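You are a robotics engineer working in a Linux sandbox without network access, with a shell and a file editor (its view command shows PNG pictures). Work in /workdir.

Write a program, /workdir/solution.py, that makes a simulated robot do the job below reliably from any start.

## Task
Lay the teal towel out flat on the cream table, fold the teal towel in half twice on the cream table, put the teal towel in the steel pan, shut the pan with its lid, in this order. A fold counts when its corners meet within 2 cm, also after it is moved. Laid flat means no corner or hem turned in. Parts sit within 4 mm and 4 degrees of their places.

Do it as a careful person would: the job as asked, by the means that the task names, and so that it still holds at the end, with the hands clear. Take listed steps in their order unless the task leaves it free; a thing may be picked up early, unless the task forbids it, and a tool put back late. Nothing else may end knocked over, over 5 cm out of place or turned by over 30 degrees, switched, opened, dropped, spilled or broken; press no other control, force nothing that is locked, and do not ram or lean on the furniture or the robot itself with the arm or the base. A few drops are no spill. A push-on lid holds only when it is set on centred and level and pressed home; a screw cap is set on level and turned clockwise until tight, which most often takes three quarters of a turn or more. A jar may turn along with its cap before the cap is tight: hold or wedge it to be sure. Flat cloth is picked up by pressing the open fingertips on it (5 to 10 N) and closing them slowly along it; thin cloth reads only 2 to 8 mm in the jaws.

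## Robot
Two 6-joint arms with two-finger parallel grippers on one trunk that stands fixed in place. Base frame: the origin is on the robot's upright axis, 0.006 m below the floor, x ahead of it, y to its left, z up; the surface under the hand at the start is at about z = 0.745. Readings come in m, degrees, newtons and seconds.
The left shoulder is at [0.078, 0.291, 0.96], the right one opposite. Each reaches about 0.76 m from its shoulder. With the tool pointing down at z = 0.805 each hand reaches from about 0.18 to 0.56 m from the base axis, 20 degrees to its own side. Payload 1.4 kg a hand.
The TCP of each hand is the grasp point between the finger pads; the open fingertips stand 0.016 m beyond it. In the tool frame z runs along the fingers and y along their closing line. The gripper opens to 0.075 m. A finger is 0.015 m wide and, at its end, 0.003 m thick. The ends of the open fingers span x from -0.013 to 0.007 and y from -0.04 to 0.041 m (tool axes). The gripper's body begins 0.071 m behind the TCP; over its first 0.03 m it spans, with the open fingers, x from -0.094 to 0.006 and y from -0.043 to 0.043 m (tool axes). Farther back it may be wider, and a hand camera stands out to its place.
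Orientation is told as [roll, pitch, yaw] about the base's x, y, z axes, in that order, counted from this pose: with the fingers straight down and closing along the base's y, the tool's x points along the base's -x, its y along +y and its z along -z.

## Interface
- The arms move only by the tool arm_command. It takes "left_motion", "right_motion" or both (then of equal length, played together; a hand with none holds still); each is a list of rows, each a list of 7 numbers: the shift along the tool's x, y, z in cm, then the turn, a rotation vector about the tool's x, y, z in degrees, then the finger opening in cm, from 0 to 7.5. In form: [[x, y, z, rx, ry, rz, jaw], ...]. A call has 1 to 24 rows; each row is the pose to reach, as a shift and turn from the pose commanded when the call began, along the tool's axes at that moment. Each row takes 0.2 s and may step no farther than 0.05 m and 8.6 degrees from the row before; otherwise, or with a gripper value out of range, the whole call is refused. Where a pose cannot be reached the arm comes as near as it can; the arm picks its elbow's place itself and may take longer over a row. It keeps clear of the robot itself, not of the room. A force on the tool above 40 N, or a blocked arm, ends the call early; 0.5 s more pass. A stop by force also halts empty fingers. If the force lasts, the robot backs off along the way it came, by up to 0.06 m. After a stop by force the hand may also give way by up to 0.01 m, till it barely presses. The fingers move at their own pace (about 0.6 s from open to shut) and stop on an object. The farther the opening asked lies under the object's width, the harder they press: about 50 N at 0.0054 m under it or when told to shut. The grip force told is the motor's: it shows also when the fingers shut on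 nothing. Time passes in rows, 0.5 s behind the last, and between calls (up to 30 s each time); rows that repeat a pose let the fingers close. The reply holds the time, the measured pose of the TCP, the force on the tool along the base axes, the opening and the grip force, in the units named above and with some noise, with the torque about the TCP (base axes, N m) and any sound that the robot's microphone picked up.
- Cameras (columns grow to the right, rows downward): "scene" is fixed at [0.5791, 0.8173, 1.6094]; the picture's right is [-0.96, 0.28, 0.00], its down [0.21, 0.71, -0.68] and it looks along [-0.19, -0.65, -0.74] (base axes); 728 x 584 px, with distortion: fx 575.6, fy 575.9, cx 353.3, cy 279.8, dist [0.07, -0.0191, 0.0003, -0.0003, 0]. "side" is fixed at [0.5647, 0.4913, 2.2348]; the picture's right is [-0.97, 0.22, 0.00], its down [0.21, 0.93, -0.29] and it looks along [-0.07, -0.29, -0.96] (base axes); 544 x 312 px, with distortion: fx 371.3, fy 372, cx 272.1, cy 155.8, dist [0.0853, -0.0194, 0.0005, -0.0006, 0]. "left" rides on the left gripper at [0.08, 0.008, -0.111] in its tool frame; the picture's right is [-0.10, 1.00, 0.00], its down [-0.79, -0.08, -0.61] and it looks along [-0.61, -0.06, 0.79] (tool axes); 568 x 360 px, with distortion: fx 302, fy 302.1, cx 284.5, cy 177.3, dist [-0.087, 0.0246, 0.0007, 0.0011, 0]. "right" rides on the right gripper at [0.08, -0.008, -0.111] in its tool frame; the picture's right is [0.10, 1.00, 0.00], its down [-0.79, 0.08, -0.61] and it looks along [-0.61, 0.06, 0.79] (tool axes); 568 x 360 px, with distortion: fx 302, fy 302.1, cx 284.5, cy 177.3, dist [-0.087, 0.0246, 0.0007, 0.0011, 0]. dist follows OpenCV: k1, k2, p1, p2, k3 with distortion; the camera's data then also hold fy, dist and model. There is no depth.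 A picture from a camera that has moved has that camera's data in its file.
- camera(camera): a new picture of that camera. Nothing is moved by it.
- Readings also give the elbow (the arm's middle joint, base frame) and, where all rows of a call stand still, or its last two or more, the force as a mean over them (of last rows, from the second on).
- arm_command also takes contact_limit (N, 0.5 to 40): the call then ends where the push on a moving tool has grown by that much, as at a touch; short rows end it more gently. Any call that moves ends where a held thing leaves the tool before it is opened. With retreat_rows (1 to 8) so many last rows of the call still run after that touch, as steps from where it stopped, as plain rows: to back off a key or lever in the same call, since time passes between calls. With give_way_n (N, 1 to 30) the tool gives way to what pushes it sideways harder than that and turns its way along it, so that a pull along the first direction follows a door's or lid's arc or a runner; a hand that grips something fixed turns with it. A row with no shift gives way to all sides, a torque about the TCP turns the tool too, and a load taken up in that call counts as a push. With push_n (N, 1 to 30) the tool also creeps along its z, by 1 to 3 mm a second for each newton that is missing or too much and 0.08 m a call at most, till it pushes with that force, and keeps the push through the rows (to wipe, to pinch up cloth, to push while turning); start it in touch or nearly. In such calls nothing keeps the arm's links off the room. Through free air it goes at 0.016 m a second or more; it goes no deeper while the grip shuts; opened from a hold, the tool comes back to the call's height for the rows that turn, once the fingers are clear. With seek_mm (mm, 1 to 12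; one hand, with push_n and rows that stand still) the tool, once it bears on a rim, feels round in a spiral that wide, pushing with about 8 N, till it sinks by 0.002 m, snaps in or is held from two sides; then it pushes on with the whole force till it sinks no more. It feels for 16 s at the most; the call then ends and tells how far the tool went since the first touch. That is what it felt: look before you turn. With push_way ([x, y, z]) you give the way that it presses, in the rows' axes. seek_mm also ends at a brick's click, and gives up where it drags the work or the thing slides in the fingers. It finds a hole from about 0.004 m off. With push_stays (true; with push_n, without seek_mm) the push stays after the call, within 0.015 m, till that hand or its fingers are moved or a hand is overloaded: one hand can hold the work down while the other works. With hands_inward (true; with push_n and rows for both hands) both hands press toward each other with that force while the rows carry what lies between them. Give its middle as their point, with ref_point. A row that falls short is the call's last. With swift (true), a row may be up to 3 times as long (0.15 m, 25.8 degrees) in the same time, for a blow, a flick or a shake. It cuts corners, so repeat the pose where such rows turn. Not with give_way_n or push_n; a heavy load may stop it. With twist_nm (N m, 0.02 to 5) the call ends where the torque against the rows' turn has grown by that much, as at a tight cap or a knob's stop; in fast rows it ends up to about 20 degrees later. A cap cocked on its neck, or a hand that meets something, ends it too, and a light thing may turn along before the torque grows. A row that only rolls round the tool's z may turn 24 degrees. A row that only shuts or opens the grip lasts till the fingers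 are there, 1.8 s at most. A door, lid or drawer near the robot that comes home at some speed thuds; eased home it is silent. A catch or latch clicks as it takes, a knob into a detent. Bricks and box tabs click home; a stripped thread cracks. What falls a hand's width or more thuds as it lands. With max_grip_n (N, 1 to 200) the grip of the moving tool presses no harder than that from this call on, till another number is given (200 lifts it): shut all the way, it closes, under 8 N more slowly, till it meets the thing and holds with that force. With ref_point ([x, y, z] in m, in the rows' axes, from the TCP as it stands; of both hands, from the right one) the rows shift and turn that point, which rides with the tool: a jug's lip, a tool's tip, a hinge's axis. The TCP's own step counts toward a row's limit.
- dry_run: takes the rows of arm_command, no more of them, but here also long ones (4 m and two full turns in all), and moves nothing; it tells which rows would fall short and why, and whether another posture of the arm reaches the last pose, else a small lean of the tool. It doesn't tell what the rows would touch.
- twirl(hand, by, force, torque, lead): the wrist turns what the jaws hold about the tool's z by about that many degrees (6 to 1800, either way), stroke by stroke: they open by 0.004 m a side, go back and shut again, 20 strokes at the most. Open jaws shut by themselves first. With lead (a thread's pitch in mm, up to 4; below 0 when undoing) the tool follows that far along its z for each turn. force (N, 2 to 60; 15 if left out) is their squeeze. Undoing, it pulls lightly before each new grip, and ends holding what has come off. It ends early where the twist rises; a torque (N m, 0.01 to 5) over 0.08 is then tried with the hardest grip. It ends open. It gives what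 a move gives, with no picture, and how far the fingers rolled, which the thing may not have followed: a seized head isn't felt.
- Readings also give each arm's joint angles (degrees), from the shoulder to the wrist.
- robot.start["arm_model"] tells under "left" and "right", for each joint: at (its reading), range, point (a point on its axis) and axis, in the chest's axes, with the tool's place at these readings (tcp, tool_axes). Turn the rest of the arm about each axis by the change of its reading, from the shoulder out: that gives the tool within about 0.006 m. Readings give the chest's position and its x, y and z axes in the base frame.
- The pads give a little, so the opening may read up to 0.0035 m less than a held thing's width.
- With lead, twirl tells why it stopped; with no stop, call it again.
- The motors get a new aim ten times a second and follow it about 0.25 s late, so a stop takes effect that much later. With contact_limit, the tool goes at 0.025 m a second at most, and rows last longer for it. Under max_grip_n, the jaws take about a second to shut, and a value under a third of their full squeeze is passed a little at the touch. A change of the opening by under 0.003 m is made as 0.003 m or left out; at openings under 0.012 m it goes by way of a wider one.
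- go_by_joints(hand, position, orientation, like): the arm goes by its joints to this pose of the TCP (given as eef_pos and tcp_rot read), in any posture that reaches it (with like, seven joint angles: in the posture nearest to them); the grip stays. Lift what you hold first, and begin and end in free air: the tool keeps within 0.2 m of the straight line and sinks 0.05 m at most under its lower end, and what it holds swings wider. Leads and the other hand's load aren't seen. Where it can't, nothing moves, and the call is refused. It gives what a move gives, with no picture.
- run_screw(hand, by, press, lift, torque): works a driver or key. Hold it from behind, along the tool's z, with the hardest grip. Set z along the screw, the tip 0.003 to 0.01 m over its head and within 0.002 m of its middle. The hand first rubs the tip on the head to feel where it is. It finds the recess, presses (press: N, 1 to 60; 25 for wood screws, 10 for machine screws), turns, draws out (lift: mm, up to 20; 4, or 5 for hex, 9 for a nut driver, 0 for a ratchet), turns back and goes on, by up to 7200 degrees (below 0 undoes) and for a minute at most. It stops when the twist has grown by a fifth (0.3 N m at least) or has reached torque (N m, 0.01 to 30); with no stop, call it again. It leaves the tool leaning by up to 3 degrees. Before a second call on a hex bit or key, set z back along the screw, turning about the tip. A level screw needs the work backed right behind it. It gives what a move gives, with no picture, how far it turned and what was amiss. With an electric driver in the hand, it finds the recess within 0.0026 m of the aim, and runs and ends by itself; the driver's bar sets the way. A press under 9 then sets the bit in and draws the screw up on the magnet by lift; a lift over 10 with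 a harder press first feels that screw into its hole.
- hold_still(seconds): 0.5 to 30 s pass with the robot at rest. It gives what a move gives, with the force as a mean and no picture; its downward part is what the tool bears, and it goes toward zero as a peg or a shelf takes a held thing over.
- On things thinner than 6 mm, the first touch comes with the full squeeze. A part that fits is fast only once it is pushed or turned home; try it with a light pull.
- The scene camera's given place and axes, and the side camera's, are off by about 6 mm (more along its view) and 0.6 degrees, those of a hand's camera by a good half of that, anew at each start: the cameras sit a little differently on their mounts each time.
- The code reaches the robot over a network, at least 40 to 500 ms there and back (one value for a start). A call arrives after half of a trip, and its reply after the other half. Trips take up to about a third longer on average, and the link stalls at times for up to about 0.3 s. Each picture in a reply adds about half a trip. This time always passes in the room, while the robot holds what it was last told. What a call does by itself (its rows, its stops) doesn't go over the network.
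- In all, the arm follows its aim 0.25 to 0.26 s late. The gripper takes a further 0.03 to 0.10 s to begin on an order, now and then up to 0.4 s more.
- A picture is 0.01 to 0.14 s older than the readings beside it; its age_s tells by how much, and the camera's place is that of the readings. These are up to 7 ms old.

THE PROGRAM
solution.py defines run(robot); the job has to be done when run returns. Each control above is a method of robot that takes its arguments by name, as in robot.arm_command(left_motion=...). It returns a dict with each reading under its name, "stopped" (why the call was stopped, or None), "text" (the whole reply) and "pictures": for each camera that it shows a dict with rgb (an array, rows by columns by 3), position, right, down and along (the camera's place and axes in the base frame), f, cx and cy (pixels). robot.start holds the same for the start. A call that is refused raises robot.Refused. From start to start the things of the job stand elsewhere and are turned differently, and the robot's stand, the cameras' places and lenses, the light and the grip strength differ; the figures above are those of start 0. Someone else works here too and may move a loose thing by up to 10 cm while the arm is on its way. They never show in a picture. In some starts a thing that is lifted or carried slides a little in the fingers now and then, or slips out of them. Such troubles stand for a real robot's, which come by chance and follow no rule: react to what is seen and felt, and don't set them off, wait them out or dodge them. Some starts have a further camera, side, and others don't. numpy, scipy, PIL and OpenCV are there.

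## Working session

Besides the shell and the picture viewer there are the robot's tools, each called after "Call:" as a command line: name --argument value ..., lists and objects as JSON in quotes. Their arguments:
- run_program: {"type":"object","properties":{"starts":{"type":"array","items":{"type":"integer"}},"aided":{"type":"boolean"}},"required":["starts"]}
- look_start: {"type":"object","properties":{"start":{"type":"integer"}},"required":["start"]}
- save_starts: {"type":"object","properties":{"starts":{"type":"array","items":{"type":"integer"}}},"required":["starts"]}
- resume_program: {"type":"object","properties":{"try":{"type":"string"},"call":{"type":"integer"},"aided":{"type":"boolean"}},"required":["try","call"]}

Start 0 reads:
t: 0.0
left_eef_pos: [0.2869, 0.1735, 0.9978]
left_tcp_rot: [0.2, -0.4, 0.1]
left_wrist_force: [-1.3, 0.0, 0.6]
left_torque: [-0.03, -0.03, 0.0]
left_opening: 0.0752
left_gripper_force: 0.1
left_joint angles: [25.2, 5.7, 0.0, 94.5, 79.6, 90.3, 25.3]
left_elbow: [0.102, 0.28, 1.223]
right_eef_pos: [0.275, -0.4425, 1.0034]
right_tcp_rot: [-0.8, -0.1, -0.1]
right_wrist_force: [-0.5, -0.8, 0.0]
right_torque: [-0.01, 0.02, -0.01]
right_opening: 0.0752
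right_gripper_force: 0.0
right_joint angles: [-28.5, 4.9, 0.0, 94.2, 80.5, 90.7, -28.4]
right_elbow: [0.097, -0.32, 1.223]
chest position: [-0.0, 0.0002, 0.9601]
chest axes: [[1.0, 0.0004, 0.0], [-0.0004, 1.0, 0.0], [0.0, 0.0, 1.0]]
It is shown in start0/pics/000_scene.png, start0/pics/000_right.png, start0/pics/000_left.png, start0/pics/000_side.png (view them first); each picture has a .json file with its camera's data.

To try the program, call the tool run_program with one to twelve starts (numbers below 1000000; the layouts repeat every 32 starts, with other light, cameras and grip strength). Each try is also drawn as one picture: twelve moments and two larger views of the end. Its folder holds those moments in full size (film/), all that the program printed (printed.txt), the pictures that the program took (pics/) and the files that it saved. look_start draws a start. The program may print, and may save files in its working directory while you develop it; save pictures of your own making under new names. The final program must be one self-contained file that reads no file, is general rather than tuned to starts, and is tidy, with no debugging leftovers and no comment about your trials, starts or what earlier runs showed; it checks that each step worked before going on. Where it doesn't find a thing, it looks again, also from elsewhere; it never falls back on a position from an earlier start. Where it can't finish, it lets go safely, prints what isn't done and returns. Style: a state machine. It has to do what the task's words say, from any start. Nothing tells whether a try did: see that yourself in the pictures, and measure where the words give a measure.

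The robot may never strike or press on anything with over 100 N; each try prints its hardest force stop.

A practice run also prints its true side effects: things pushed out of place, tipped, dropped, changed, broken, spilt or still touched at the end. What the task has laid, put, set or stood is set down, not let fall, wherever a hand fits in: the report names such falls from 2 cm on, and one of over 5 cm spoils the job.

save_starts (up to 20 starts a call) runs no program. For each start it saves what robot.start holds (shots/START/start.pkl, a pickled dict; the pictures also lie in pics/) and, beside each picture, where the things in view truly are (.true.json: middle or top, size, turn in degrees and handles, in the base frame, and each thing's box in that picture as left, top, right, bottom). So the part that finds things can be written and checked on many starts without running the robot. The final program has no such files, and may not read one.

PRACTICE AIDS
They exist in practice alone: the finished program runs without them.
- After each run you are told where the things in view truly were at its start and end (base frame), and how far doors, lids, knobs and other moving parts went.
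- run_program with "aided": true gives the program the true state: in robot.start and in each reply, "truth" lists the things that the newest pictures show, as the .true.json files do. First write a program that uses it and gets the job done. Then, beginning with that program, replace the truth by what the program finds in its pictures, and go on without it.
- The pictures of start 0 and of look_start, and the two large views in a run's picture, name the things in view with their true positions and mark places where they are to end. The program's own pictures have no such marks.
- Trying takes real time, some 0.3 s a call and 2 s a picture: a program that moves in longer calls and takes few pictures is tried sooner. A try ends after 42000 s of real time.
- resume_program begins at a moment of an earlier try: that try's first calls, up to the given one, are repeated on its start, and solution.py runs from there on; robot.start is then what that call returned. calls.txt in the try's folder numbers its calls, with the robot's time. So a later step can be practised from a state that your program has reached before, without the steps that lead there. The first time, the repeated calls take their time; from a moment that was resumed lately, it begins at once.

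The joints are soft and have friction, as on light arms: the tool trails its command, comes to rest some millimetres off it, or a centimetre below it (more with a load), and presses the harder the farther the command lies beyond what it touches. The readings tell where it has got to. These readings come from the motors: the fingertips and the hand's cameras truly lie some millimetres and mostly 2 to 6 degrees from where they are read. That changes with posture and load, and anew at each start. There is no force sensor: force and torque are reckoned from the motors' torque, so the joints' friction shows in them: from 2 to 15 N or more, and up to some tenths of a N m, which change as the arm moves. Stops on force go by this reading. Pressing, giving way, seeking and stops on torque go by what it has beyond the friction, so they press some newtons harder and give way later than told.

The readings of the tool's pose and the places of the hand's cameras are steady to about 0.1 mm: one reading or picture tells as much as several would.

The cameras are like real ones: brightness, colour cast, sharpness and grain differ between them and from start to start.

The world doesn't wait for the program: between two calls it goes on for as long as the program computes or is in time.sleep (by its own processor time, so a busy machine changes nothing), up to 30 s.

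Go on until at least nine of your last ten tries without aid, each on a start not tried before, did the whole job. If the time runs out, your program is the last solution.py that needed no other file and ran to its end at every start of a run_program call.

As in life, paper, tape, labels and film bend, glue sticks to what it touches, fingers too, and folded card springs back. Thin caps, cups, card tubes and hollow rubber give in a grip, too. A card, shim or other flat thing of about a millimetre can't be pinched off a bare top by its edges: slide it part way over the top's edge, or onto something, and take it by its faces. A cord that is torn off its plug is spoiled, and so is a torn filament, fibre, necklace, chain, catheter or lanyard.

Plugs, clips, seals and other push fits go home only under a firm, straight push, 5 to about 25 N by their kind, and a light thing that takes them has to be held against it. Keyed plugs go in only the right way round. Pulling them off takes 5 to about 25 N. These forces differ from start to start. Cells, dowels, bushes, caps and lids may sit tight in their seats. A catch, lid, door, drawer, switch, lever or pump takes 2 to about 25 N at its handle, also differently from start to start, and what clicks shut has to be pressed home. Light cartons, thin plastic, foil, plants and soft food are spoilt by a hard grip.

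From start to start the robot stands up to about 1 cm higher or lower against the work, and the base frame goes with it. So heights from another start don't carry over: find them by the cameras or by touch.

```bash
cd /workdir; ls -laR . | head -50; cat start0/pics/*.json; nproc; free -g; python3 -c "import cv2, scipy, numpy; print(cv2.__version__, scipy.__version__, numpy.__version__)"; pip list 2>/dev/null
```

```text
.:
total 16
drwxr-xr-x  4 agent agent 4096 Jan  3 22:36 .
drwxr-xr-x 22 root  root  4096 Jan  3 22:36 ..
drwxr-xr-x  2 agent agent 4096 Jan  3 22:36 pics
drwxr-xr-x  3 agent agent 4096 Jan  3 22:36 start0

./pics:
total 8
drwxr-xr-x 2 agent agent 4096 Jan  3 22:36 .
drwxr-xr-x 4 agent agent 4096 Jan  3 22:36 ..

./start0:
total 12
drwxr-xr-x 3 agent agent 4096 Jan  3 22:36 .
drwxr-xr-x 4 agent agent 4096 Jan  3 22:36 ..
drwxr-xr-x 2 agent agent 4096 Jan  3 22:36 pics

./start0/pics:
total 1344
drwxr-xr-x 2 agent agent   4096 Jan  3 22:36 .
drwxr-xr-x 3 agent agent   4096 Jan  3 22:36 ..
-rw-r--r-- 1 agent agent    275 Jan  1  1970 000_left.json
-rw-r--r-- 1 agent agent 244123 Jan  1  1970 000_left.png
-rw-r--r-- 1 agent agent    277 Jan  1  1970 000_right.json
-rw-r--r-- 1 agent agent 233958 Jan  1  1970 000_right.png
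-rw-r--r-- 1 agent agent    274 Jan  1  1970 000_scene.json
-rw-r--r-- 1 agent agent 618261 Jan  1  1970 000_scene.png
-rw-r--r-- 1 agent agent    276 Jan  1  1970 000_side.json
-rw-r--r-- 1 agent agent 248309 Jan  1  1970 000_side.png
{"position": [0.2055, 0.1824, 1.108], "right": [0.0951, 0.9954, 0.0046], "down": [0.7831, -0.0777, 0.6171], "along": [0.6146, -0.0552, -0.7869], "f": 302.0, "cx": 284.5, "cy": 177.3, "fy": 302.1, "dist": [-0.087, 0.0246, 0.0007, 0.0011, 0], "model": "radial", "age_s": 0.072}{"position": [0.1953, -0.4495, 1.1144], "right": [-0.0973, 0.9952, -0.0129], "down": [0.7859, 0.0848, 0.6125], "along": [0.6107, 0.0494, -0.7904], "f": 302.0, "cx": 284.5, "cy": 177.3, "fy": 302.1, "dist": [-0.087, 0.0246, 0.0007, 0.0011, 0], "model": "radial", "age_s": 0.106}{"position": [0.5791, 0.8173, 1.6094], "right": [-0.9587, 0.2844, 0.0], "down": [0.2094, 0.706, -0.6765], "along": [-0.1924, -0.6486, -0.7365], "f": 575.6, "cx": 353.3, "cy": 279.8, "fy": 575.9, "dist": [0.07, -0.0191, 0.0003, -0.0003, 0], "model": "radial", "age_s": 0.097}{"position": [0.5647, 0.4913, 2.2348], "right": [-0.9748, 0.2232, 0.0], "down": [0.2134, 0.9317, -0.294], "along": [-0.0656, -0.2866, -0.9558], "f": 371.3, "cx": 272.1, "cy": 155.8, "fy": 372.0, "dist": [0.0853, -0.0194, 0.0005, -0.0006, 0], "model": "radial", "age_s": 0.074}2
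               total        used        free      shared  buff/cache   available
Mem:               3           0           3           0           0           3
Swap:              0           0           0
4.12.0 1.16.1 2.3.5
```

View /workdir/start0/pics/000_scene.png

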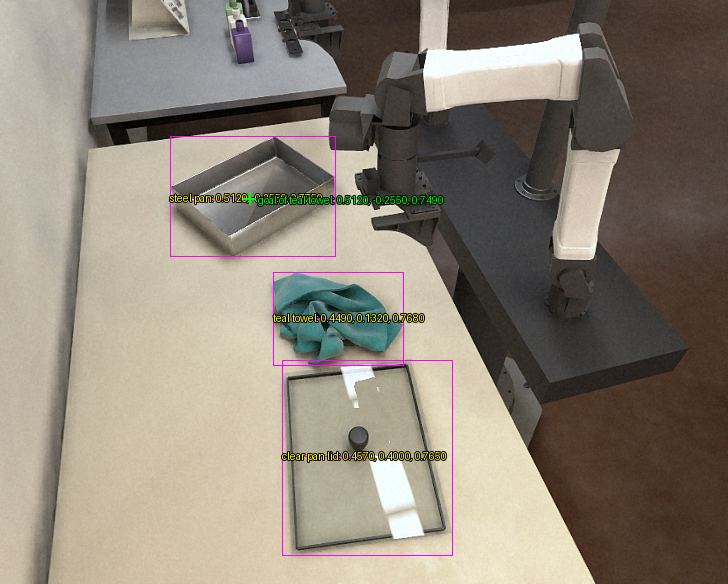

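View /workdir/start0/pics/000_side.png

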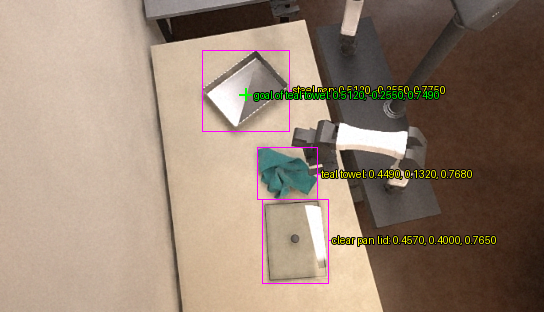

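View /workdir/start0/pics/000_left.png

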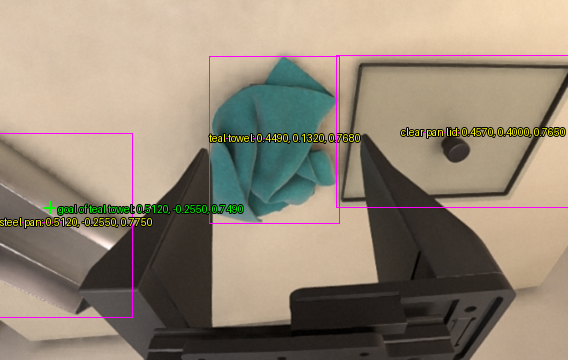

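View /workdir/start0/pics/000_right.png

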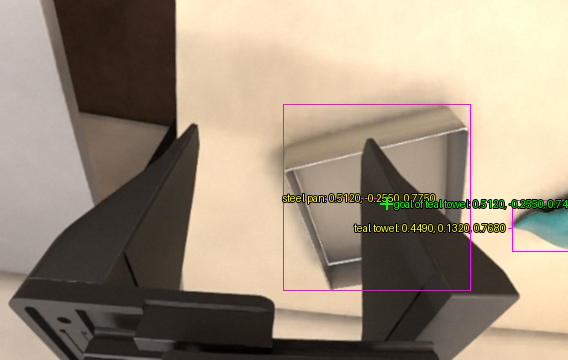

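Call:
save_starts --starts '[0,1,2,3,4,5,6,7,8,9,10,11,12,13,14,15,16,17,18,19]'

```text
shots/0: start.pkl, pics/000_scene.true.json, pics/000_right.true.json, pics/000_left.true.json, pics/000_side.true.json
shots/1: start.pkl, pics/000_scene.true.json, pics/000_right.true.json, pics/000_left.true.json, pics/000_side.true.json
shots/2: start.pkl, pics/000_scene.true.json, pics/000_right.true.json, pics/000_left.true.json, pics/000_side.true.json
shots/3: start.pkl, pics/000_scene.true.json, pics/000_right.true.json, pics/000_left.true.json, pics/000_side.true.json
shots/4: start.pkl, pics/000_scene.true.json, pics/000_right.true.json, pics/000_left.true.json, pics/000_side.true.json
shots/5: start.pkl, pics/000_scene.true.json, pics/000_right.true.json, pics/000_left.true.json, pics/000_side.true.json
shots/6: start.pkl, pics/000_scene.true.json, pics/000_right.true.json, pics/000_left.true.json, pics/000_side.true.json
shots/7: start.pkl, pics/000_scene.true.json, pics/000_right.true.json, pics/000_left.true.json, pics/000_side.true.json
shots/8: start.pkl, pics/000_scene.true.json, pics/000_right.true.json, pics/000_left.true.json, pics/000_side.true.json
shots/9: start.pkl, pics/000_scene.true.json, pics/000_right.true.json, pics/000_left.true.json, pics/000_side.true.json
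shots/10: start.pkl, pics/000_scene.true.json, pics/000_right.true.json, pics/000_left.true.json, pics/000_side.true.json
shots/11: start.pkl, pics/000_scene.true.json, pics/000_right.true.json, pics/000_left.true.json, pics/000_side.true.json
shots/12: start.pkl, pics/000_scene.true.json, pics/000_right.true.json, pics/000_left.true.json, pics/000_side.true.json
shots/13: start.pkl, pics/000_scene.true.json, pics/000_right.true.json, pics/000_left.true.json, pics/000_side.true.json
shots/14: start.pkl, pics/000_scene.true.json, pics/000_right.true.json, pics/000_left.true.json, pics/000_side.true.json
shots/15: start.pkl, pics/000_scene.true.json, pics/000_right.true.json, pics/000_left.true.json, pics/000_side.true.json
shots/16: start.pkl, pics/000_scene.true.json, pics/000_right.true.json, pics/000_left.true.json, pics/000_side.true.json
shots/17: start.pkl, pics/000_scene.true.json, pics/000_right.true.json, pics/000_left.true.json, pics/000_side.true.json
shots/18: start.pkl, pics/000_scene.true.json, pics/000_right.true.json, pics/000_left.true.json, pics/000_side.true.json
shots/19: start.pkl, pics/000_scene.true.json, pics/000_right.true.json, pics/000_left.true.json, pics/000_side.true.json
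```

```bash
cd /workdir; ls shots shots/0 shots/0/pics; cat shots/0/pics/000_scene.true.json; echo; cat shots/1/pics/000_scene.true.json; echo; python3 -c "
import pickle
d=pickle.load(open('shots/0/start.pkl','rb'))
for k,v in d.items():
    if k=='pictures':
        for c,p in v.items(): print(c,{a:(b if a!='rgb' else b.shape) for a,b in p.items()})
    else: print(k,':',v)
"
```

```text
shots:
0
1
10
11
12
13
14
15
16
17
18
19
2
3
4
5
6
7
8
9

shots/0:
pics
start.pkl

shots/0/pics:
000_left.json
000_left.png
000_left.true.json
000_right.json
000_right.png
000_right.true.json
000_scene.json
000_scene.png
000_scene.true.json
000_side.json
000_side.png
000_side.true.json
{"time_s": 0.0, "things": [{"name": "teal towel", "centre": [0.449, 0.132, 0.768], "corners": [[0.347, 0.104, 0.764], [0.522, 0.012, 0.752], [0.499, 0.223, 0.75], [0.363, 0.243, 0.763]], "top_z": 0.812, "own_corners": [[0.499, 0.223, 0.75], [0.488, 0.058, 0.748], [0.531, 0.117, 0.781], [0.306, 0.186, 0.748]], "lies_open": 0.26, "box": [273, 272, 403, 365]}, {"name": "cream table", "top": [0.546, 0.077, 0.745], "size": [1.28, 0.7], "yaw": -91.0}, {"name": "steel pan", "top": [0.512, -0.255, 0.749], "size": [0.214, 0.284], "yaw": 117.0}, {"name": "steel pan", "centre": [0.512, -0.255, 0.775], "size": [0.226, 0.296, 0.06], "yaw": 117.0, "tilt": 0, "foot_top_z": [0.745, 0.805], "box": [170, 136, 335, 256]}, {"name": "clear pan lid", "centre": [0.457, 0.4, 0.765], "size": [0.23, 0.3, 0.04], "yaw": -9.0, "tilt": 0, "foot_top_z": [0.745, 0.785], "box": [282, 360, 452, 555]}]}
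{"time_s": 0.0, "things": [{"name": "teal towel", "centre": [0.364, 0.027, 0.758], "corners": [[0.261, 0.008, 0.749], [0.392, -0.107, 0.749], [0.459, 0.082, 0.742], [0.34, 0.17, 0.74]], "top_z": 0.802, "own_corners": [[0.459, 0.082, 0.742], [0.357, -0.034, 0.739], [0.39, 0.007, 0.799], [0.259, 0.131, 0.74]], "lies_open": 0.28, "box": [297, 238, 415, 328]}, {"name": "cream table", "top": [0.472, 0.017, 0.737], "size": [1.28, 0.7], "yaw": -96.0}, {"name": "steel pan", "top": [0.435, -0.306, 0.741], "size": [0.214, 0.284], "yaw": -156.0}, {"name": "steel pan", "centre": [0.435, -0.306, 0.767], "size": [0.226, 0.296, 0.06], "yaw": -156.0, "tilt": 0, "foot_top_z": [0.737, 0.797], "box": [148, 137, 318, 261]}, {"name": "clear pan lid", "centre": [0.51, 0.393, 0.757], "size": [0.23, 0.3, 0.04], "yaw": 53.0, "tilt": 0, "foot_top_z": [0.737, 0.777], "box": [286, 399, 491, 552]}]}
stopped : None
text : t: 0.0
left_eef_pos: [0.2869, 0.1735, 0.9978]
left_tcp_rot: [0.2, -0.4, 0.1]
left_wrist_force: [-1.3, 0.0, 0.6]
left_torque: [-0.03, -0.03, 0.0]
left_opening: 0.0752
left_gripper_force: 0.1
left_joint angles: [25.2, 5.7, 0.0, 94.5, 79.6, 90.3, 25.3]
left_elbow: [0.102, 0.28, 1.223]
right_eef_pos: [0.275, -0.4425, 1.0034]
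right_tcp_rot: [-0.8, -0.1, -0.1]
right_wrist_force: [-0.5, -0.8, 0.0]
right_torque: [-0.01, 0.02, -0.01]
right_opening: 0.0752
right_gripper_force: 0.0
right_joint angles: [-28.5, 4.9, 0.0, 94.2, 80.5, 90.7, -28.4]
right_elbow: [0.097, -0.32, 1.223]
chest position: [-0.0, 0.0002, 0.9601]
chest axes: [[1.0, 0.0004, 0.0], [-0.0004, 1.0, 0.0], [0.0, 0.0, 1.0]]
t : 0.0
left_eef_pos : [0.2869, 0.1735, 0.9978]
left_tcp_rot : [0.2, -0.4, 0.1]
left_wrist_force : [-1.3, 0.0, 0.6]
left_torque : [-0.03, -0.03, 0.0]
left_opening : 0.0752
left_gripper_force : 0.1
left_joint angles : [25.2, 5.7, 0.0, 94.5, 79.6, 90.3, 25.3]
left_elbow : [0.102, 0.28, 1.223]
right_eef_pos : [0.275, -0.4425, 1.0034]
right_tcp_rot : [-0.8, -0.1, -0.1]
right_wrist_force : [-0.5, -0.8, 0.0]
right_torque : [-0.01, 0.02, -0.01]
right_opening : 0.0752
right_gripper_force : 0.0
right_joint angles : [-28.5, 4.9, 0.0, 94.2, 80.5, 90.7, -28.4]
right_elbow : [0.097, -0.32, 1.223]
chest position : [-0.0, 0.0002, 0.9601]
chest axes : [[1.0, 0.0004, 0.0], [-0.0004, 1.0, 0.0], [0.0, 0.0, 1.0]]
scene {'position': array([0.5791, 0.8173, 1.6094]), 'right': array([-0.9587,  0.2844,  0.    ]), 'down': array([ 0.2094,  0.706 , -0.6765]), 'along': array([-0.1924, -0.6486, -0.7365]), 'f': 575.6, 'cx': 353.3, 'cy': 279.8, 'fy': 575.9, 'dist': array([ 0.07  , -0.0191,  0.0003, -0.0003,  0.    ]), 'model': 'radial', 'age_s': 0.097, 'rgb': (584, 728, 3)}
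right {'position': array([ 0.1953, -0.4495,  1.1144]), 'right': array([-0.0973,  0.9952, -0.0129]), 'down': array([0.7859, 0.0848, 0.6125]), 'along': array([ 0.6107,  0.0494, -0.7904]), 'f': 302.0, 'cx': 284.5, 'cy': 177.3, 'fy': 302.1, 'dist': array([-0.087 ,  0.0246,  0.0007,  0.0011,  0.    ]), 'model': 'radial', 'age_s': 0.106, 'rgb': (360, 568, 3)}
left {'position': array([0.2055, 0.1824, 1.108 ]), 'right': array([0.0951, 0.9954, 0.0046]), 'down': array([ 0.7831, -0.0777,  0.6171]), 'along': array([ 0.6146, -0.0552, -0.7869]), 'f': 302.0, 'cx': 284.5, 'cy': 177.3, 'fy': 302.1, 'dist': array([-0.087 ,  0.0246,  0.0007,  0.0011,  0.    ]), 'model': 'radial', 'age_s': 0.072, 'rgb': (360, 568, 3)}
side {'position': array([0.5647, 0.4913, 2.2348]), 'right': array([-0.9748,  0.2232,  0.    ]), 'down': array([ 0.2134,  0.9317, -0.294 ]), 'along': array([-0.0656, -0.2866, -0.9558]), 'f': 371.3, 'cx': 272.1, 'cy': 155.8, 'fy': 372.0, 'dist': array([ 0.0853, -0.0194,  0.0005, -0.0006,  0.    ]), 'model': 'radial', 'age_s': 0.074, 'rgb': (312, 544, 3)}
arm_model : {'left': {'at': [25.23, 5.7, 0.0, 94.49, 79.56, 90.31, 25.26], 'range': [[-148.0, 173.0], [-88.0, 118.0], [0.0, 0.0], [2.0, 175.0], [-88.0, 88.0], [2.0, 178.0], [-118.0, 118.0]], 'point': [[0.06, 0.3, -0.0409], [0.0781, 0.2915, 0.0], [0.0781, 0.2915, 0.0], [0.1018, 0.2803, 0.2627], [0.3295, 0.173, 0.2784], [0.3656, 0.156, 0.2046], [0.3301, 0.173, 0.1691]], 'axis': [[0.0, 0.0, -1.0], [0.4262, 0.9046, 0.0], [0.0, 0.0, 0.0], [0.4262, 0.9046, 0.0], [0.4262, 0.9046, 0.0], [0.9046, -0.4262, 0.0044], [-0.0063, -0.0031, 1.0]], 'slides': [False, False, False, False, False, False, False], 'tcp': [0.2869, 0.1734, 0.0378], 'tool_axes': [[-1.0, -0.0006, -0.0063], [-0.0006, 1.0, 0.0031], [0.0063, 0.0031, -1.0]]}, 'right': {'at': [-28.53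, 4.88, 0.0, 94.19, 80.52, 90.65, -28.42], 'range': [[-148.0, 173.0], [-88.0, 118.0], [0.0, 0.0], [2.0, 175.0], [-88.0, 88.0], [2.0, 178.0], [-118.0, 118.0]], 'point': [[0.06, -0.3, -0.0409], [0.0776, -0.3095, 0.0], [0.0776, -0.3095, 0.0], [0.0973, -0.3203, 0.263], [0.3182, -0.4403, 0.2837], [0.3533, -0.4595, 0.21], [0.3187, -0.4411, 0.1744]], 'axis': [[0.0, 0.0, 1.0], [0.4776, 0.8786, 0.0], [0.0, 0.0, 0.0], [0.4776, 0.8786, 0.0], [0.4776, 0.8786, 0.0], [-0.8785, 0.4776, -0.0073], [0.001, -0.0135, -0.9999]], 'slides': [False, False, False, False, False, False, False], 'tcp': [0.2748, -0.4428, 0.0434], 'tool_axes': [[-1.0, 0.0019, -0.001], [0.0019, 0.9999, -0.0135], [0.001, -0.0135, -0.9999]]}}
```

```bash
cd /workdir; mkdir -p dev; cat > dev/overview.py <<'E'
import pickle, json, numpy as np, cv2, sys
ims=[]
for s in range(20):
    d=pickle.load(open(f'shots/{s}/start.pkl','rb'))
    t=json.load(open(f'shots/{s}/pics/000_scene.true.json'))['things']
    print(s, list(d['pictures']), d['pictures']['scene']['position'], d['pictures']['scene']['along'], d['pictures']['scene']['f'], d['pictures']['scene']['rgb'].shape, d['left_eef_pos'], d['right_eef_pos'])
    for x in t:
        print('    ',x['name'], x.get('centre',x.get('top')), x.get('size'), x.get('yaw'), x.get('lies_open',''))
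    ims.append(cv2.resize(d['pictures']['scene']['rgb'],(485,389),interpolation=cv2.INTER_AREA))
for k in range(2):
    g=np.vstack([np.hstack(ims[k*10+i*4:k*10+i*4+4]) if i<2 else np.hstack(ims[k*10+8:k*10+10]+[ims[0]*0]*2) for i in range(3)])
    cv2.imwrite(f'dev/ov{k}.png',g[...,::-1])
E
python3 dev/overview.py
```

```text
0 ['scene', 'right', 'left', 'side'] [0.5791 0.8173 1.6094] [-0.1924 -0.6486 -0.7365] 575.6 (584, 728, 3) [0.2869, 0.1735, 0.9978] [0.275, -0.4425, 1.0034]
     teal towel [0.449, 0.132, 0.768] None None 0.26
     cream table [0.546, 0.077, 0.745] [1.28, 0.7] -91.0 
     steel pan [0.512, -0.255, 0.749] [0.214, 0.284] 117.0 
     steel pan [0.512, -0.255, 0.775] [0.226, 0.296, 0.06] 117.0 
     clear pan lid [0.457, 0.4, 0.765] [0.23, 0.3, 0.04] -9.0 
1 ['scene', 'right', 'left', 'side'] [0.7691 0.6851 1.6768] [-0.3487 -0.5425 -0.7643] 600.4 (584, 728, 3) [0.2657, 0.4613, 0.9602] [0.3076, -0.1272, 0.9612]
     teal towel [0.364, 0.027, 0.758] None None 0.28
     cream table [0.472, 0.017, 0.737] [1.28, 0.7] -96.0 
     steel pan [0.435, -0.306, 0.741] [0.214, 0.284] -156.0 
     steel pan [0.435, -0.306, 0.767] [0.226, 0.296, 0.06] -156.0 
     clear pan lid [0.51, 0.393, 0.757] [0.23, 0.3, 0.04] 53.0 
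2 ['scene', 'right', 'left', 'side'] [0.6509 0.8852 1.4524] [-0.3576 -0.6713 -0.6493] 700.6 (584, 728, 3) [0.2566, 0.4706, 0.9591] [0.3083, -0.1253, 0.9603]
     teal towel [0.397, 0.07, 0.757] None None 0.26
     cream table [0.478, 0.038, 0.736] [1.28, 0.7] -87.0 
     steel pan [0.319, -0.289, 0.74] [0.214, 0.284] -176.0 
     steel pan [0.319, -0.289, 0.766] [0.226, 0.296, 0.06] -176.0 
     clear pan lid [0.394, 0.478, 0.756] [0.23, 0.3, 0.04] 11.0 
3 ['scene', 'right', 'left', 'side'] [ 0.6645 -0.7172  1.4377] [-0.364   0.6408 -0.6759] 577.0 (584, 728, 3) [0.3028, 0.1431, 0.9589] [0.2749, -0.4413, 0.9565]
     teal towel [0.302, 0.071, 0.758] None None 0.24
     cream table [0.473, 0.071, 0.734] [1.28, 0.7] -84.0 
     steel pan [0.463, -0.233, 0.738] [0.214, 0.284] -96.0 
     steel pan [0.463, -0.233, 0.764] [0.226, 0.296, 0.06] -96.0 
     clear pan lid [0.3, 0.407, 0.754] [0.23, 0.3, 0.04] 34.0 
4 ['scene', 'right', 'left', 'side'] [0.7127 0.6133 1.7003] [-0.3564 -0.5133 -0.7807] 700.5 (584, 728, 3) [0.3053, 0.1342, 0.9641] [0.2542, -0.0965, 1.0153]
     teal towel [0.469, 0.015, 0.761] None None 0.28
     cream table [0.522, 0.02, 0.74] [1.28, 0.7] -92.0 
     steel pan [0.421, -0.308, 0.743] [0.214, 0.284] 27.0 
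     steel pan [0.421, -0.308, 0.769] [0.226, 0.296, 0.06] 27.0 
     clear pan lid [0.384, 0.387, 0.759] [0.23, 0.3, 0.04] -109.0 
5 ['scene', 'right', 'left', 'side'] [0.8174 0.5012 1.6551] [-0.4233 -0.484  -0.7659] 612.2 (584, 728, 3) [0.3226, 0.0899, 0.9672] [0.3218, -0.2301, 0.9881]
     teal towel [0.39, -0.049, 0.765] None None 0.26
     cream table [0.492, -0.074, 0.743] [1.28, 0.7] -100.0 
     steel pan [0.372, -0.375, 0.747] [0.214, 0.284] -84.0 
     steel pan [0.372, -0.375, 0.773] [0.226, 0.296, 0.06] -84.0 
     clear pan lid [0.555, 0.262, 0.763] [0.23, 0.3, 0.04] 105.0 
6 ['scene', 'right', 'left', 'side'] [0.6282 0.8472 1.708 ] [-0.2155 -0.5808 -0.785 ] 507.4 (584, 728, 3) [0.2387, 0.4923, 0.966] [0.2808, -0.4316, 0.9985]
     teal towel [0.446, 0.102, 0.765] None None 0.26
     cream table [0.537, 0.115, 0.743] [1.28, 0.7] -87.0 
     steel pan [0.464, -0.326, 0.747] [0.214, 0.284] 12.0 
     steel pan [0.464, -0.326, 0.773] [0.226, 0.296, 0.06] 12.0 
     clear pan lid [0.502, 0.563, 0.763] [0.23, 0.3, 0.04] -61.0 
7 ['scene', 'right', 'left', 'side'] [0.6366 0.5111 1.7416] [-0.2898 -0.4979 -0.8174] 586.7 (584, 728, 3) [0.3072, 0.3861, 0.9716] [0.3062, -0.2475, 0.9727]
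     teal towel [0.386, -0.153, 0.769] None None 0.29
     cream table [0.479, -0.13, 0.748] [1.28, 0.7] -104.0 
     steel pan [0.417, -0.47, 0.752] [0.214, 0.284] 159.0 
     steel pan [0.417, -0.47, 0.778] [0.226, 0.296, 0.06] 159.0 
     clear pan lid [0.438, 0.25, 0.768] [0.23, 0.3, 0.04] 63.0 
8 ['scene', 'right', 'left', 'side'] [0.6552 0.7438 1.5363] [-0.2765 -0.6596 -0.6989] 614.0 (584, 728, 3) [0.2696, 0.4516, 1.0221] [0.3104, -0.1201, 0.9553]
     teal towel [0.359, 0.004, 0.754] None None 0.25
     cream table [0.524, 0.01, 0.731] [1.28, 0.7] -84.0 
     steel pan [0.532, -0.296, 0.735] [0.214, 0.284] 1.0 
     steel pan [0.532, -0.296, 0.761] [0.226, 0.296, 0.06] 1.0 
     clear pan lid [0.536, 0.352, 0.751] [0.23, 0.3, 0.04] 111.0 
9 ['scene', 'right', 'left', 'side'] [1.0073 0.5101 1.9718] [-0.485  -0.3964 -0.7795] 723.7 (584, 728, 3) [0.3165, 0.3478, 0.9544] [0.3992, -0.3003, 0.9532]
     teal towel [0.303, -0.24, 0.755] None None 0.25
     cream table [0.392, -0.294, 0.732] [1.28, 0.7] -138.0 
     steel pan [0.095, -0.549, 0.736] [0.214, 0.284] -156.0 
     steel pan [0.095, -0.549, 0.762] [0.226, 0.296, 0.06] -156.0 
     clear pan lid [0.614, 0.031, 0.752] [0.23, 0.3, 0.04] 129.0 
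10 ['scene', 'right', 'left', 'side'] [ 0.7241 -1.1013  1.7615] [-0.1547  0.6995 -0.6977] 757.1 (584, 728, 3) [0.2588, 0.4649, 0.9673] [0.2654, -0.4598, 0.9674]
     teal towel [0.51, 0.039, 0.767] None None 0.25
     cream table [0.615, 0.056, 0.744] [1.28, 0.7] -96.0 
     steel pan [0.453, -0.368, 0.748] [0.214, 0.284] -48.0 
     steel pan [0.453, -0.368, 0.774] [0.226, 0.296, 0.06] -48.0 
     clear pan lid [0.645, 0.416, 0.764] [0.23, 0.3, 0.04] -63.0 
11 ['scene', 'right', 'left', 'side'] [0.7205 0.4386 1.7577] [-0.3337 -0.4657 -0.8196] 642.7 (584, 728, 3) [0.3089, 0.3749, 0.9719] [0.1843, -0.5322, 0.9728]
     teal towel [0.391, -0.135, 0.771] None None 0.26
     cream table [0.468, -0.143, 0.75] [1.28, 0.7] -99.0 
     steel pan [0.409, -0.467, 0.754] [0.214, 0.284] 40.0 
     steel pan [0.409, -0.467, 0.78] [0.226, 0.296, 0.06] 40.0 
     clear pan lid [0.476, 0.196, 0.77] [0.23, 0.3, 0.04] -138.0 
12 ['scene', 'right', 'left', 'side'] [ 0.6676 -1.3453  2.0715] [-0.1602  0.6852 -0.7105] 800.0 (584, 728, 3) [0.3181, 0.0978, 0.9612] [0.256, -0.4734, 0.9602]
     teal towel [0.359, 0.009, 0.757] None None 0.28
     cream table [0.509, 0.016, 0.736] [1.28, 0.7] -89.0 
     steel pan [0.5, -0.321, 0.74] [0.214, 0.284] -63.0 
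     steel pan [0.5, -0.321, 0.766] [0.226, 0.296, 0.06] -63.0 
     clear pan lid [0.411, 0.368, 0.756] [0.23, 0.3, 0.04] 151.0 
13 ['scene', 'right', 'left', 'side'] [-0.408  -0.4315  1.6524] [ 0.7417  0.1978 -0.6409] 663.6 (584, 728, 3) [0.3143, 0.3531, 0.9668] [0.3061, -0.4235, 0.9707]
     teal towel [0.403, -0.096, 0.769] None None 0.26
     cream table [0.46, -0.186, 0.746] [1.28, 0.7] -103.0 
     steel pan [0.393, -0.519, 0.75] [0.214, 0.284] 102.0 
     steel pan [0.393, -0.519, 0.776] [0.226, 0.296, 0.06] 102.0 
     clear pan lid [0.473, 0.18, 0.766] [0.23, 0.3, 0.04] -21.0 
14 ['scene', 'right', 'left', 'side'] [ 0.8583 -0.7361  1.6294] [-0.2724  0.5452 -0.7929] 528.6 (584, 728, 3) [0.2663, 0.4546, 0.9948] [0.2583, -0.4692, 0.9673]
     teal towel [0.532, 0.026, 0.765] None None 0.26
     cream table [0.637, 0.024, 0.743] [1.28, 0.7] -87.0 
     steel pan [0.669, -0.333, 0.747] [0.214, 0.284] 59.0 
     steel pan [0.669, -0.333, 0.773] [0.226, 0.296, 0.06] 59.0 
     clear pan lid [0.563, 0.357, 0.763] [0.23, 0.3, 0.04] -147.0 
15 ['scene', 'right', 'left', 'side'] [ 0.4887 -0.9173  1.4596] [-0.1164  0.7326 -0.6706] 576.4 (584, 728, 3) [0.3189, 0.1023, 0.9572] [0.289, -0.5652, 0.9586]
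     teal towel [0.437, -0.016, 0.755] None None 0.27
     cream table [0.465, -0.042, 0.733] [1.28, 0.7] -95.0 
     steel pan [0.446, -0.356, 0.737] [0.214, 0.284] -63.0 
     steel pan [0.446, -0.356, 0.763] [0.226, 0.296, 0.06] -63.0 
     clear pan lid [0.381, 0.319, 0.753] [0.23, 0.3, 0.04] -24.0 
16 ['scene', 'right', 'left', 'side'] [0.5162 0.7844 1.576 ] [-0.1178 -0.6748 -0.7286] 511.2 (584, 728, 3) [0.2753, 0.4411, 0.9677] [0.3061, -0.1314, 0.9689]
     teal towel [0.424, -0.037, 0.768] None None 0.25
     cream table [0.504, -0.022, 0.745] [1.28, 0.7] -89.0 
     steel pan [0.384, -0.343, 0.749] [0.214, 0.284] 87.0 
     steel pan [0.384, -0.343, 0.775] [0.226, 0.296, 0.06] 87.0 
     clear pan lid [0.496, 0.428, 0.765] [0.23, 0.3, 0.04] -89.0 
17 ['scene', 'right', 'left', 'side'] [0.6897 0.9154 1.9886] [-0.191  -0.5821 -0.7904] 714.9 (584, 728, 3) [0.2764, 0.448, 0.9694] [0.3012, -0.1518, 1.0207]
     teal towel [0.447, 0.029, 0.768] None None 0.26
     cream table [0.481, -0.008, 0.745] [1.28, 0.7] -99.0 
     steel pan [0.423, -0.362, 0.749] [0.214, 0.284] -43.0 
     steel pan [0.423, -0.362, 0.775] [0.226, 0.296, 0.06] -43.0 
     clear pan lid [0.577, 0.355, 0.765] [0.23, 0.3, 0.04] -15.0 
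18 ['scene', 'right', 'left', 'side'] [0.6665 0.4555 1.723 ] [-0.2996 -0.5171 -0.8018] 580.5 (584, 728, 3) [0.3153, 0.3534, 0.9703] [0.2461, -0.3074, 0.9709]
     teal towel [0.374, -0.101, 0.769] None None 0.27
     cream table [0.498, -0.192, 0.747] [1.28, 0.7] -102.0 
     steel pan [0.407, -0.546, 0.751] [0.214, 0.284] -73.0 
     steel pan [0.407, -0.546, 0.777] [0.226, 0.296, 0.06] -73.0 
     clear pan lid [0.463, 0.158, 0.767] [0.23, 0.3, 0.04] 169.0 
19 ['scene', 'right', 'left', 'side'] [ 0.3988 -0.5918  1.7466] [ 0.0512  0.493  -0.8685] 589.5 (584, 728, 3) [0.2571, 0.4724, 0.9939] [0.3346, -0.5132, 0.9553]
     teal towel [0.554, 0.051, 0.753] None None 0.26
     cream table [0.609, 0.058, 0.731] [1.28, 0.7] -92.0 
     steel pan [0.54, -0.322, 0.735] [0.214, 0.284] -108.0 
     steel pan [0.54, -0.322, 0.761] [0.226, 0.296, 0.06] -108.0 
     clear pan lid [0.523, 0.427, 0.751] [0.23, 0.3, 0.04] -3.0 
```

View /workdir/dev/ov0.png

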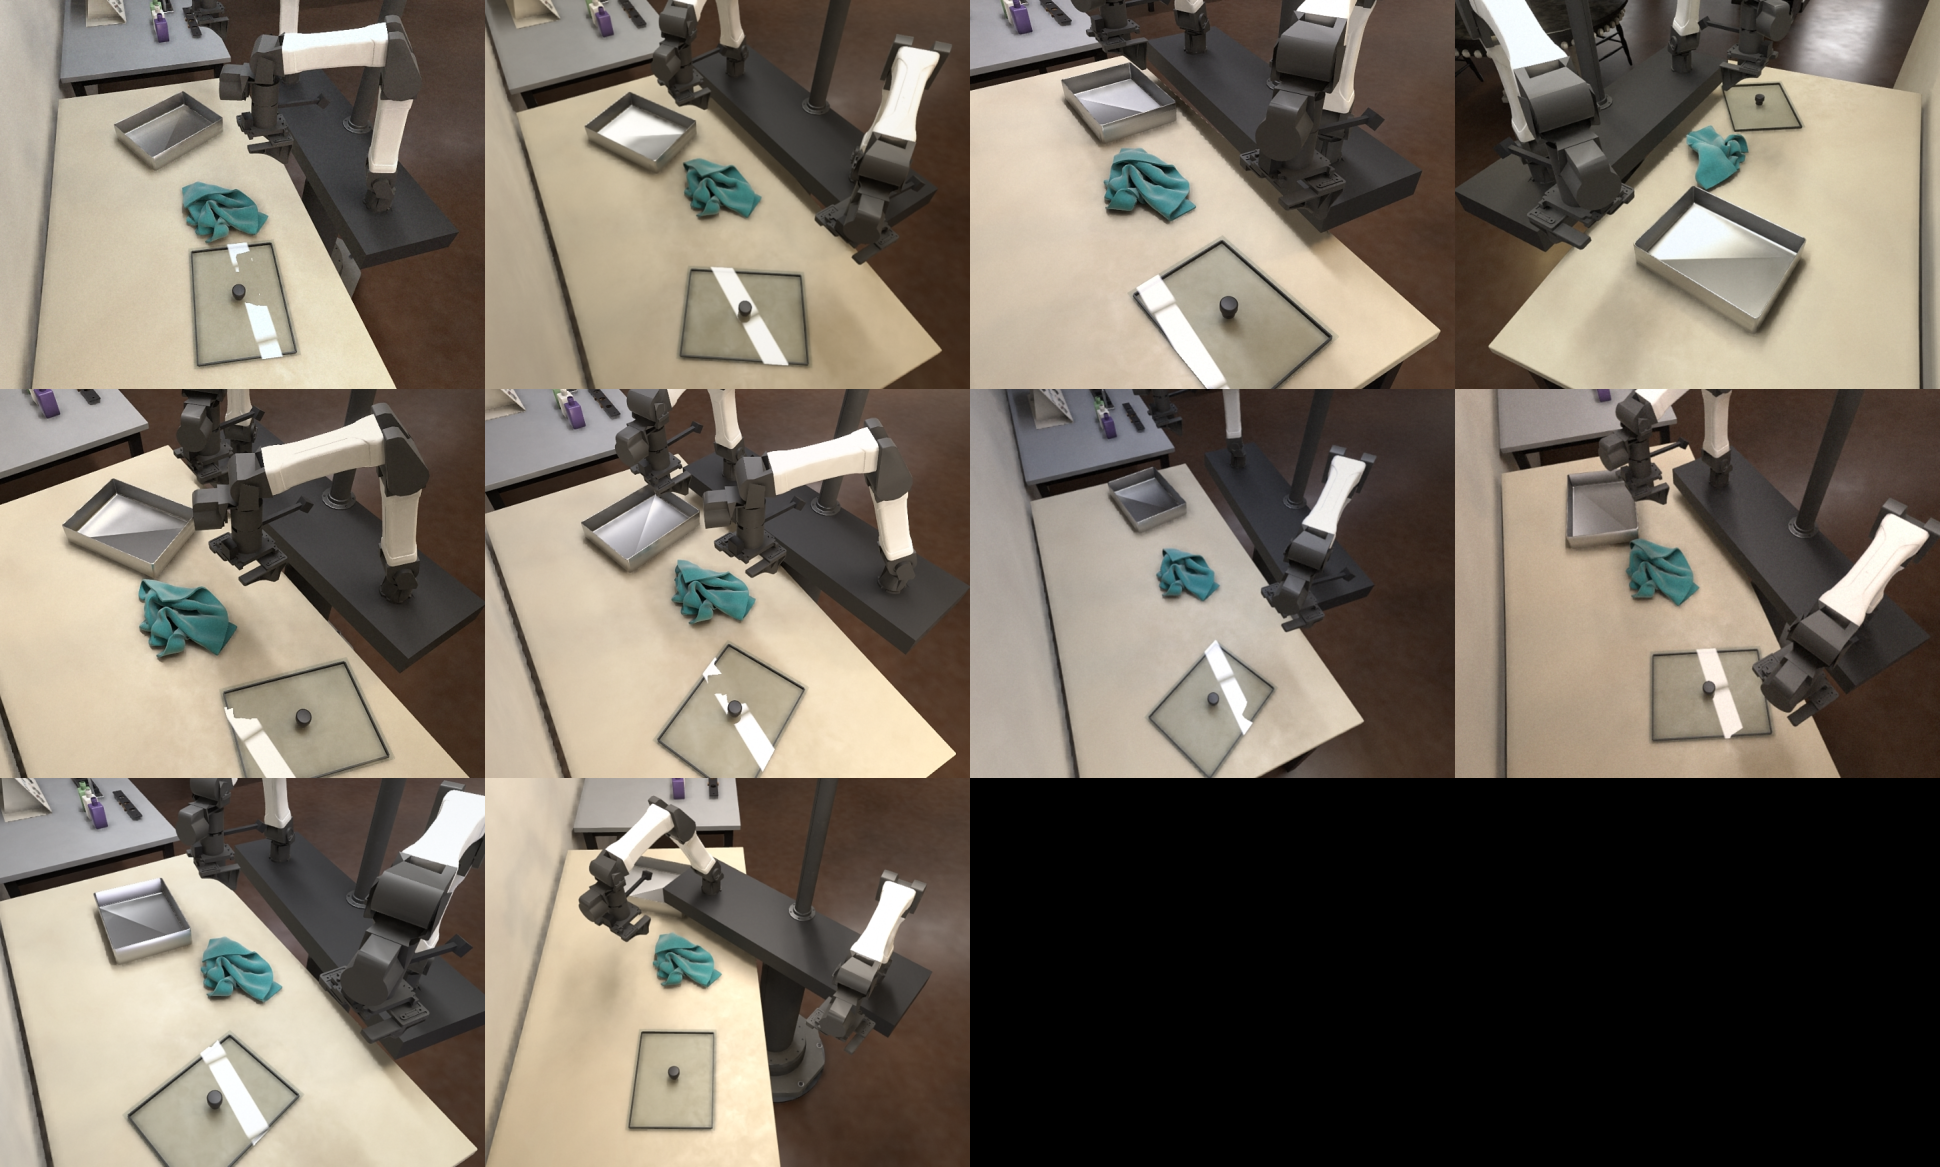

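View /workdir/dev/ov1.png

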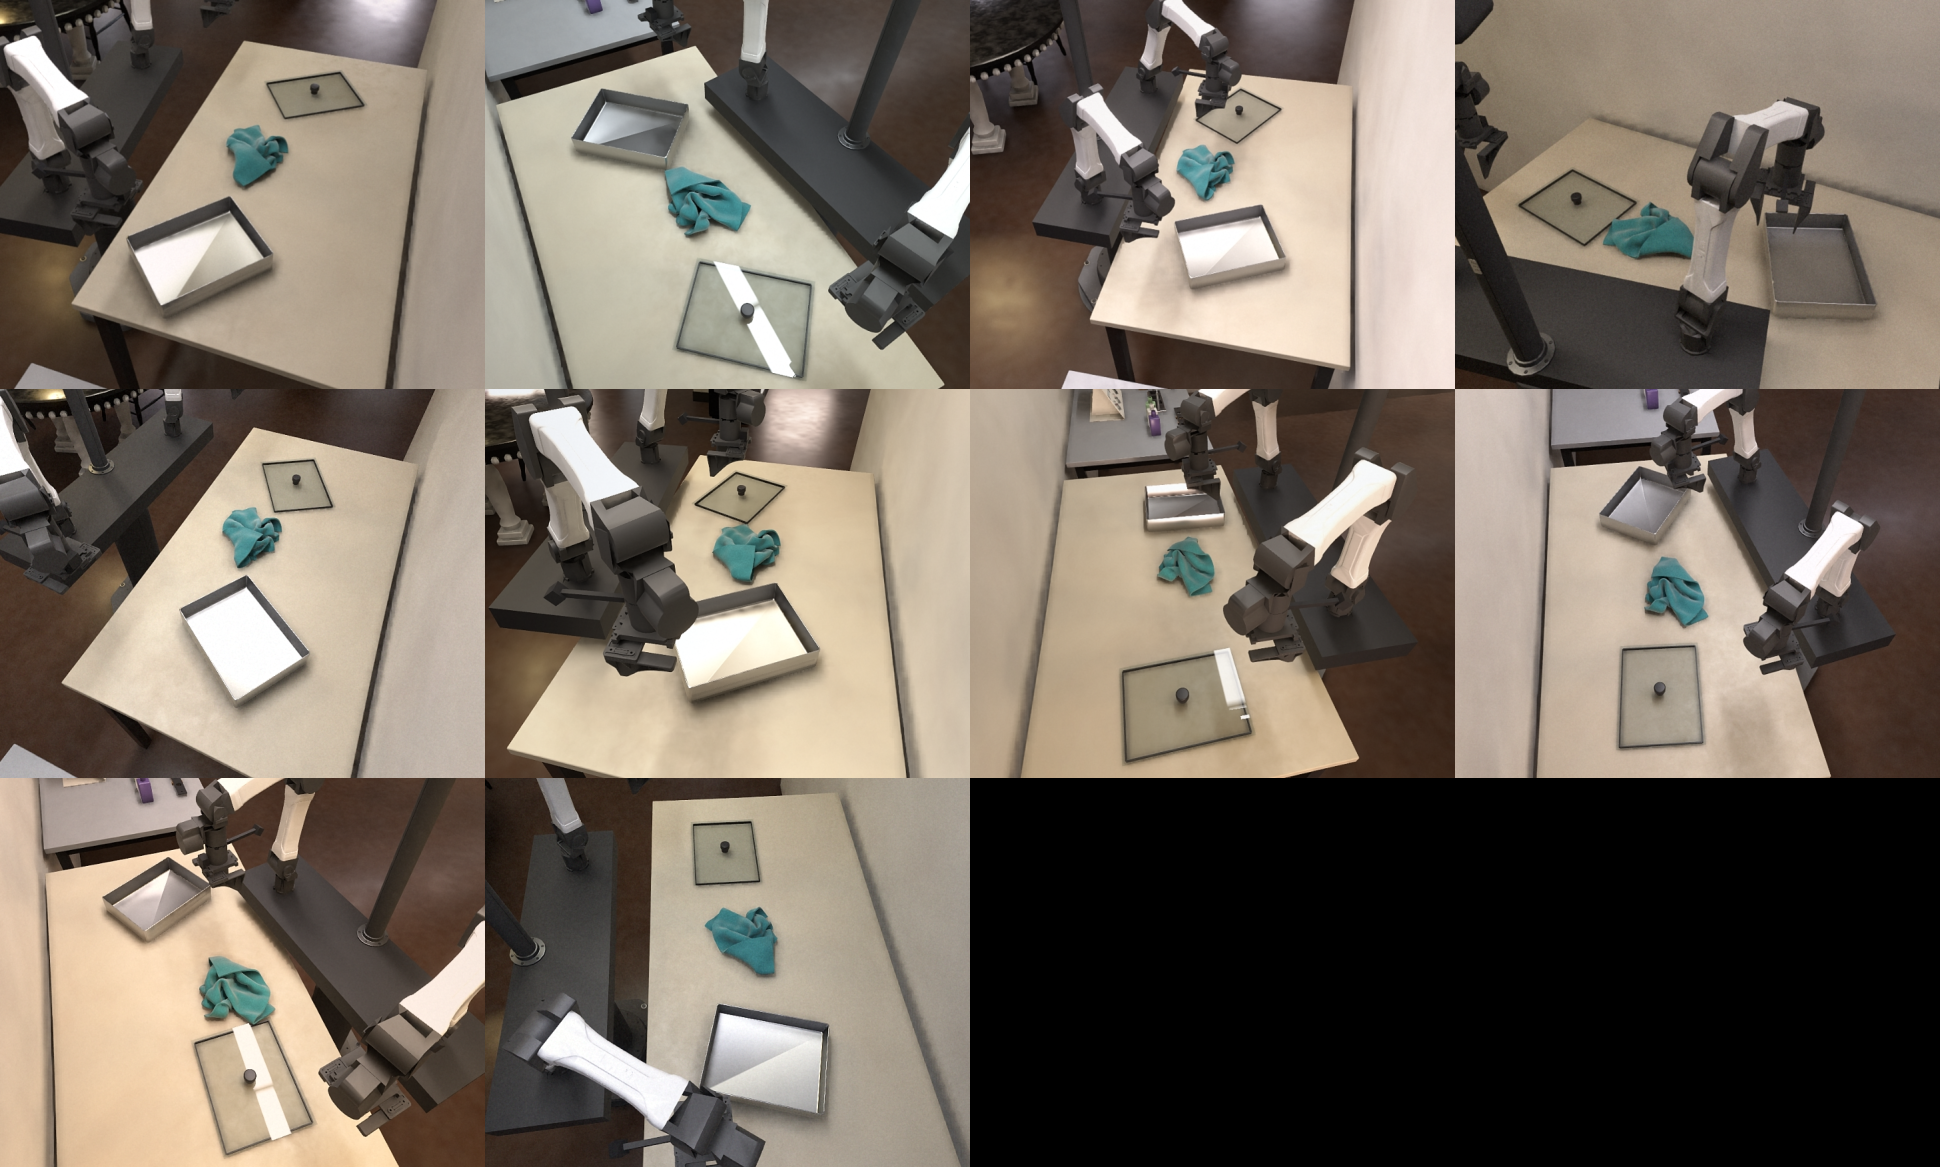

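Call:
save_starts --starts '[20,21,22,23,24,25,26,27,28,29,30,31,32,33,41,45,64,73,1000,1001]'

```text
shots/20: start.pkl, pics/000_scene.true.json, pics/000_right.true.json, pics/000_left.true.json, pics/000_side.true.json
shots/21: start.pkl, pics/000_scene.true.json, pics/000_right.true.json, pics/000_left.true.json, pics/000_side.true.json
shots/22: start.pkl, pics/000_scene.true.json, pics/000_right.true.json, pics/000_left.true.json, pics/000_side.true.json
shots/23: start.pkl, pics/000_scene.true.json, pics/000_right.true.json, pics/000_left.true.json, pics/000_side.true.json
shots/24: start.pkl, pics/000_scene.true.json, pics/000_right.true.json, pics/000_left.true.json, pics/000_side.true.json
shots/25: start.pkl, pics/000_scene.true.json, pics/000_right.true.json, pics/000_left.true.json, pics/000_side.true.json
shots/26: start.pkl, pics/000_scene.true.json, pics/000_right.true.json, pics/000_left.true.json, pics/000_side.true.json
shots/27: start.pkl, pics/000_scene.true.json, pics/000_right.true.json, pics/000_left.true.json, pics/000_side.true.json
shots/28: start.pkl, pics/000_scene.true.json, pics/000_right.true.json, pics/000_left.true.json, pics/000_side.true.json
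shots/29: start.pkl, pics/000_scene.true.json, pics/000_right.true.json, pics/000_left.true.json, pics/000_side.true.json
shots/30: start.pkl, pics/000_scene.true.json, pics/000_right.true.json, pics/000_left.true.json, pics/000_side.true.json
shots/31: start.pkl, pics/000_scene.true.json, pics/000_right.true.json, pics/000_left.true.json, pics/000_side.true.json
shots/32: start.pkl, pics/000_scene.true.json, pics/000_right.true.json, pics/000_left.true.json, pics/000_side.true.json
shots/33: start.pkl, pics/000_scene.true.json, pics/000_right.true.json, pics/000_left.true.json, pics/000_side.true.json
shots/41: start.pkl, pics/000_scene.true.json, pics/000_right.true.json, pics/000_left.true.json, pics/000_side.true.json
shots/45: start.pkl, pics/000_scene.true.json, pics/000_right.true.json, pics/000_left.true.json, pics/000_side.true.json
shots/64: start.pkl, pics/000_scene.true.json, pics/000_right.true.json, pics/000_left.true.json, pics/000_side.true.json
shots/73: start.pkl, pics/000_scene.true.json, pics/000_right.true.json, pics/000_left.true.json, pics/000_side.true.json
shots/1000: start.pkl, pics/000_scene.true.json, pics/000_right.true.json, pics/000_left.true.json, pics/000_side.true.json
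shots/1001: start.pkl, pics/000_scene.true.json, pics/000_right.true.json, pics/000_left.true.json, pics/000_side.true.json
```

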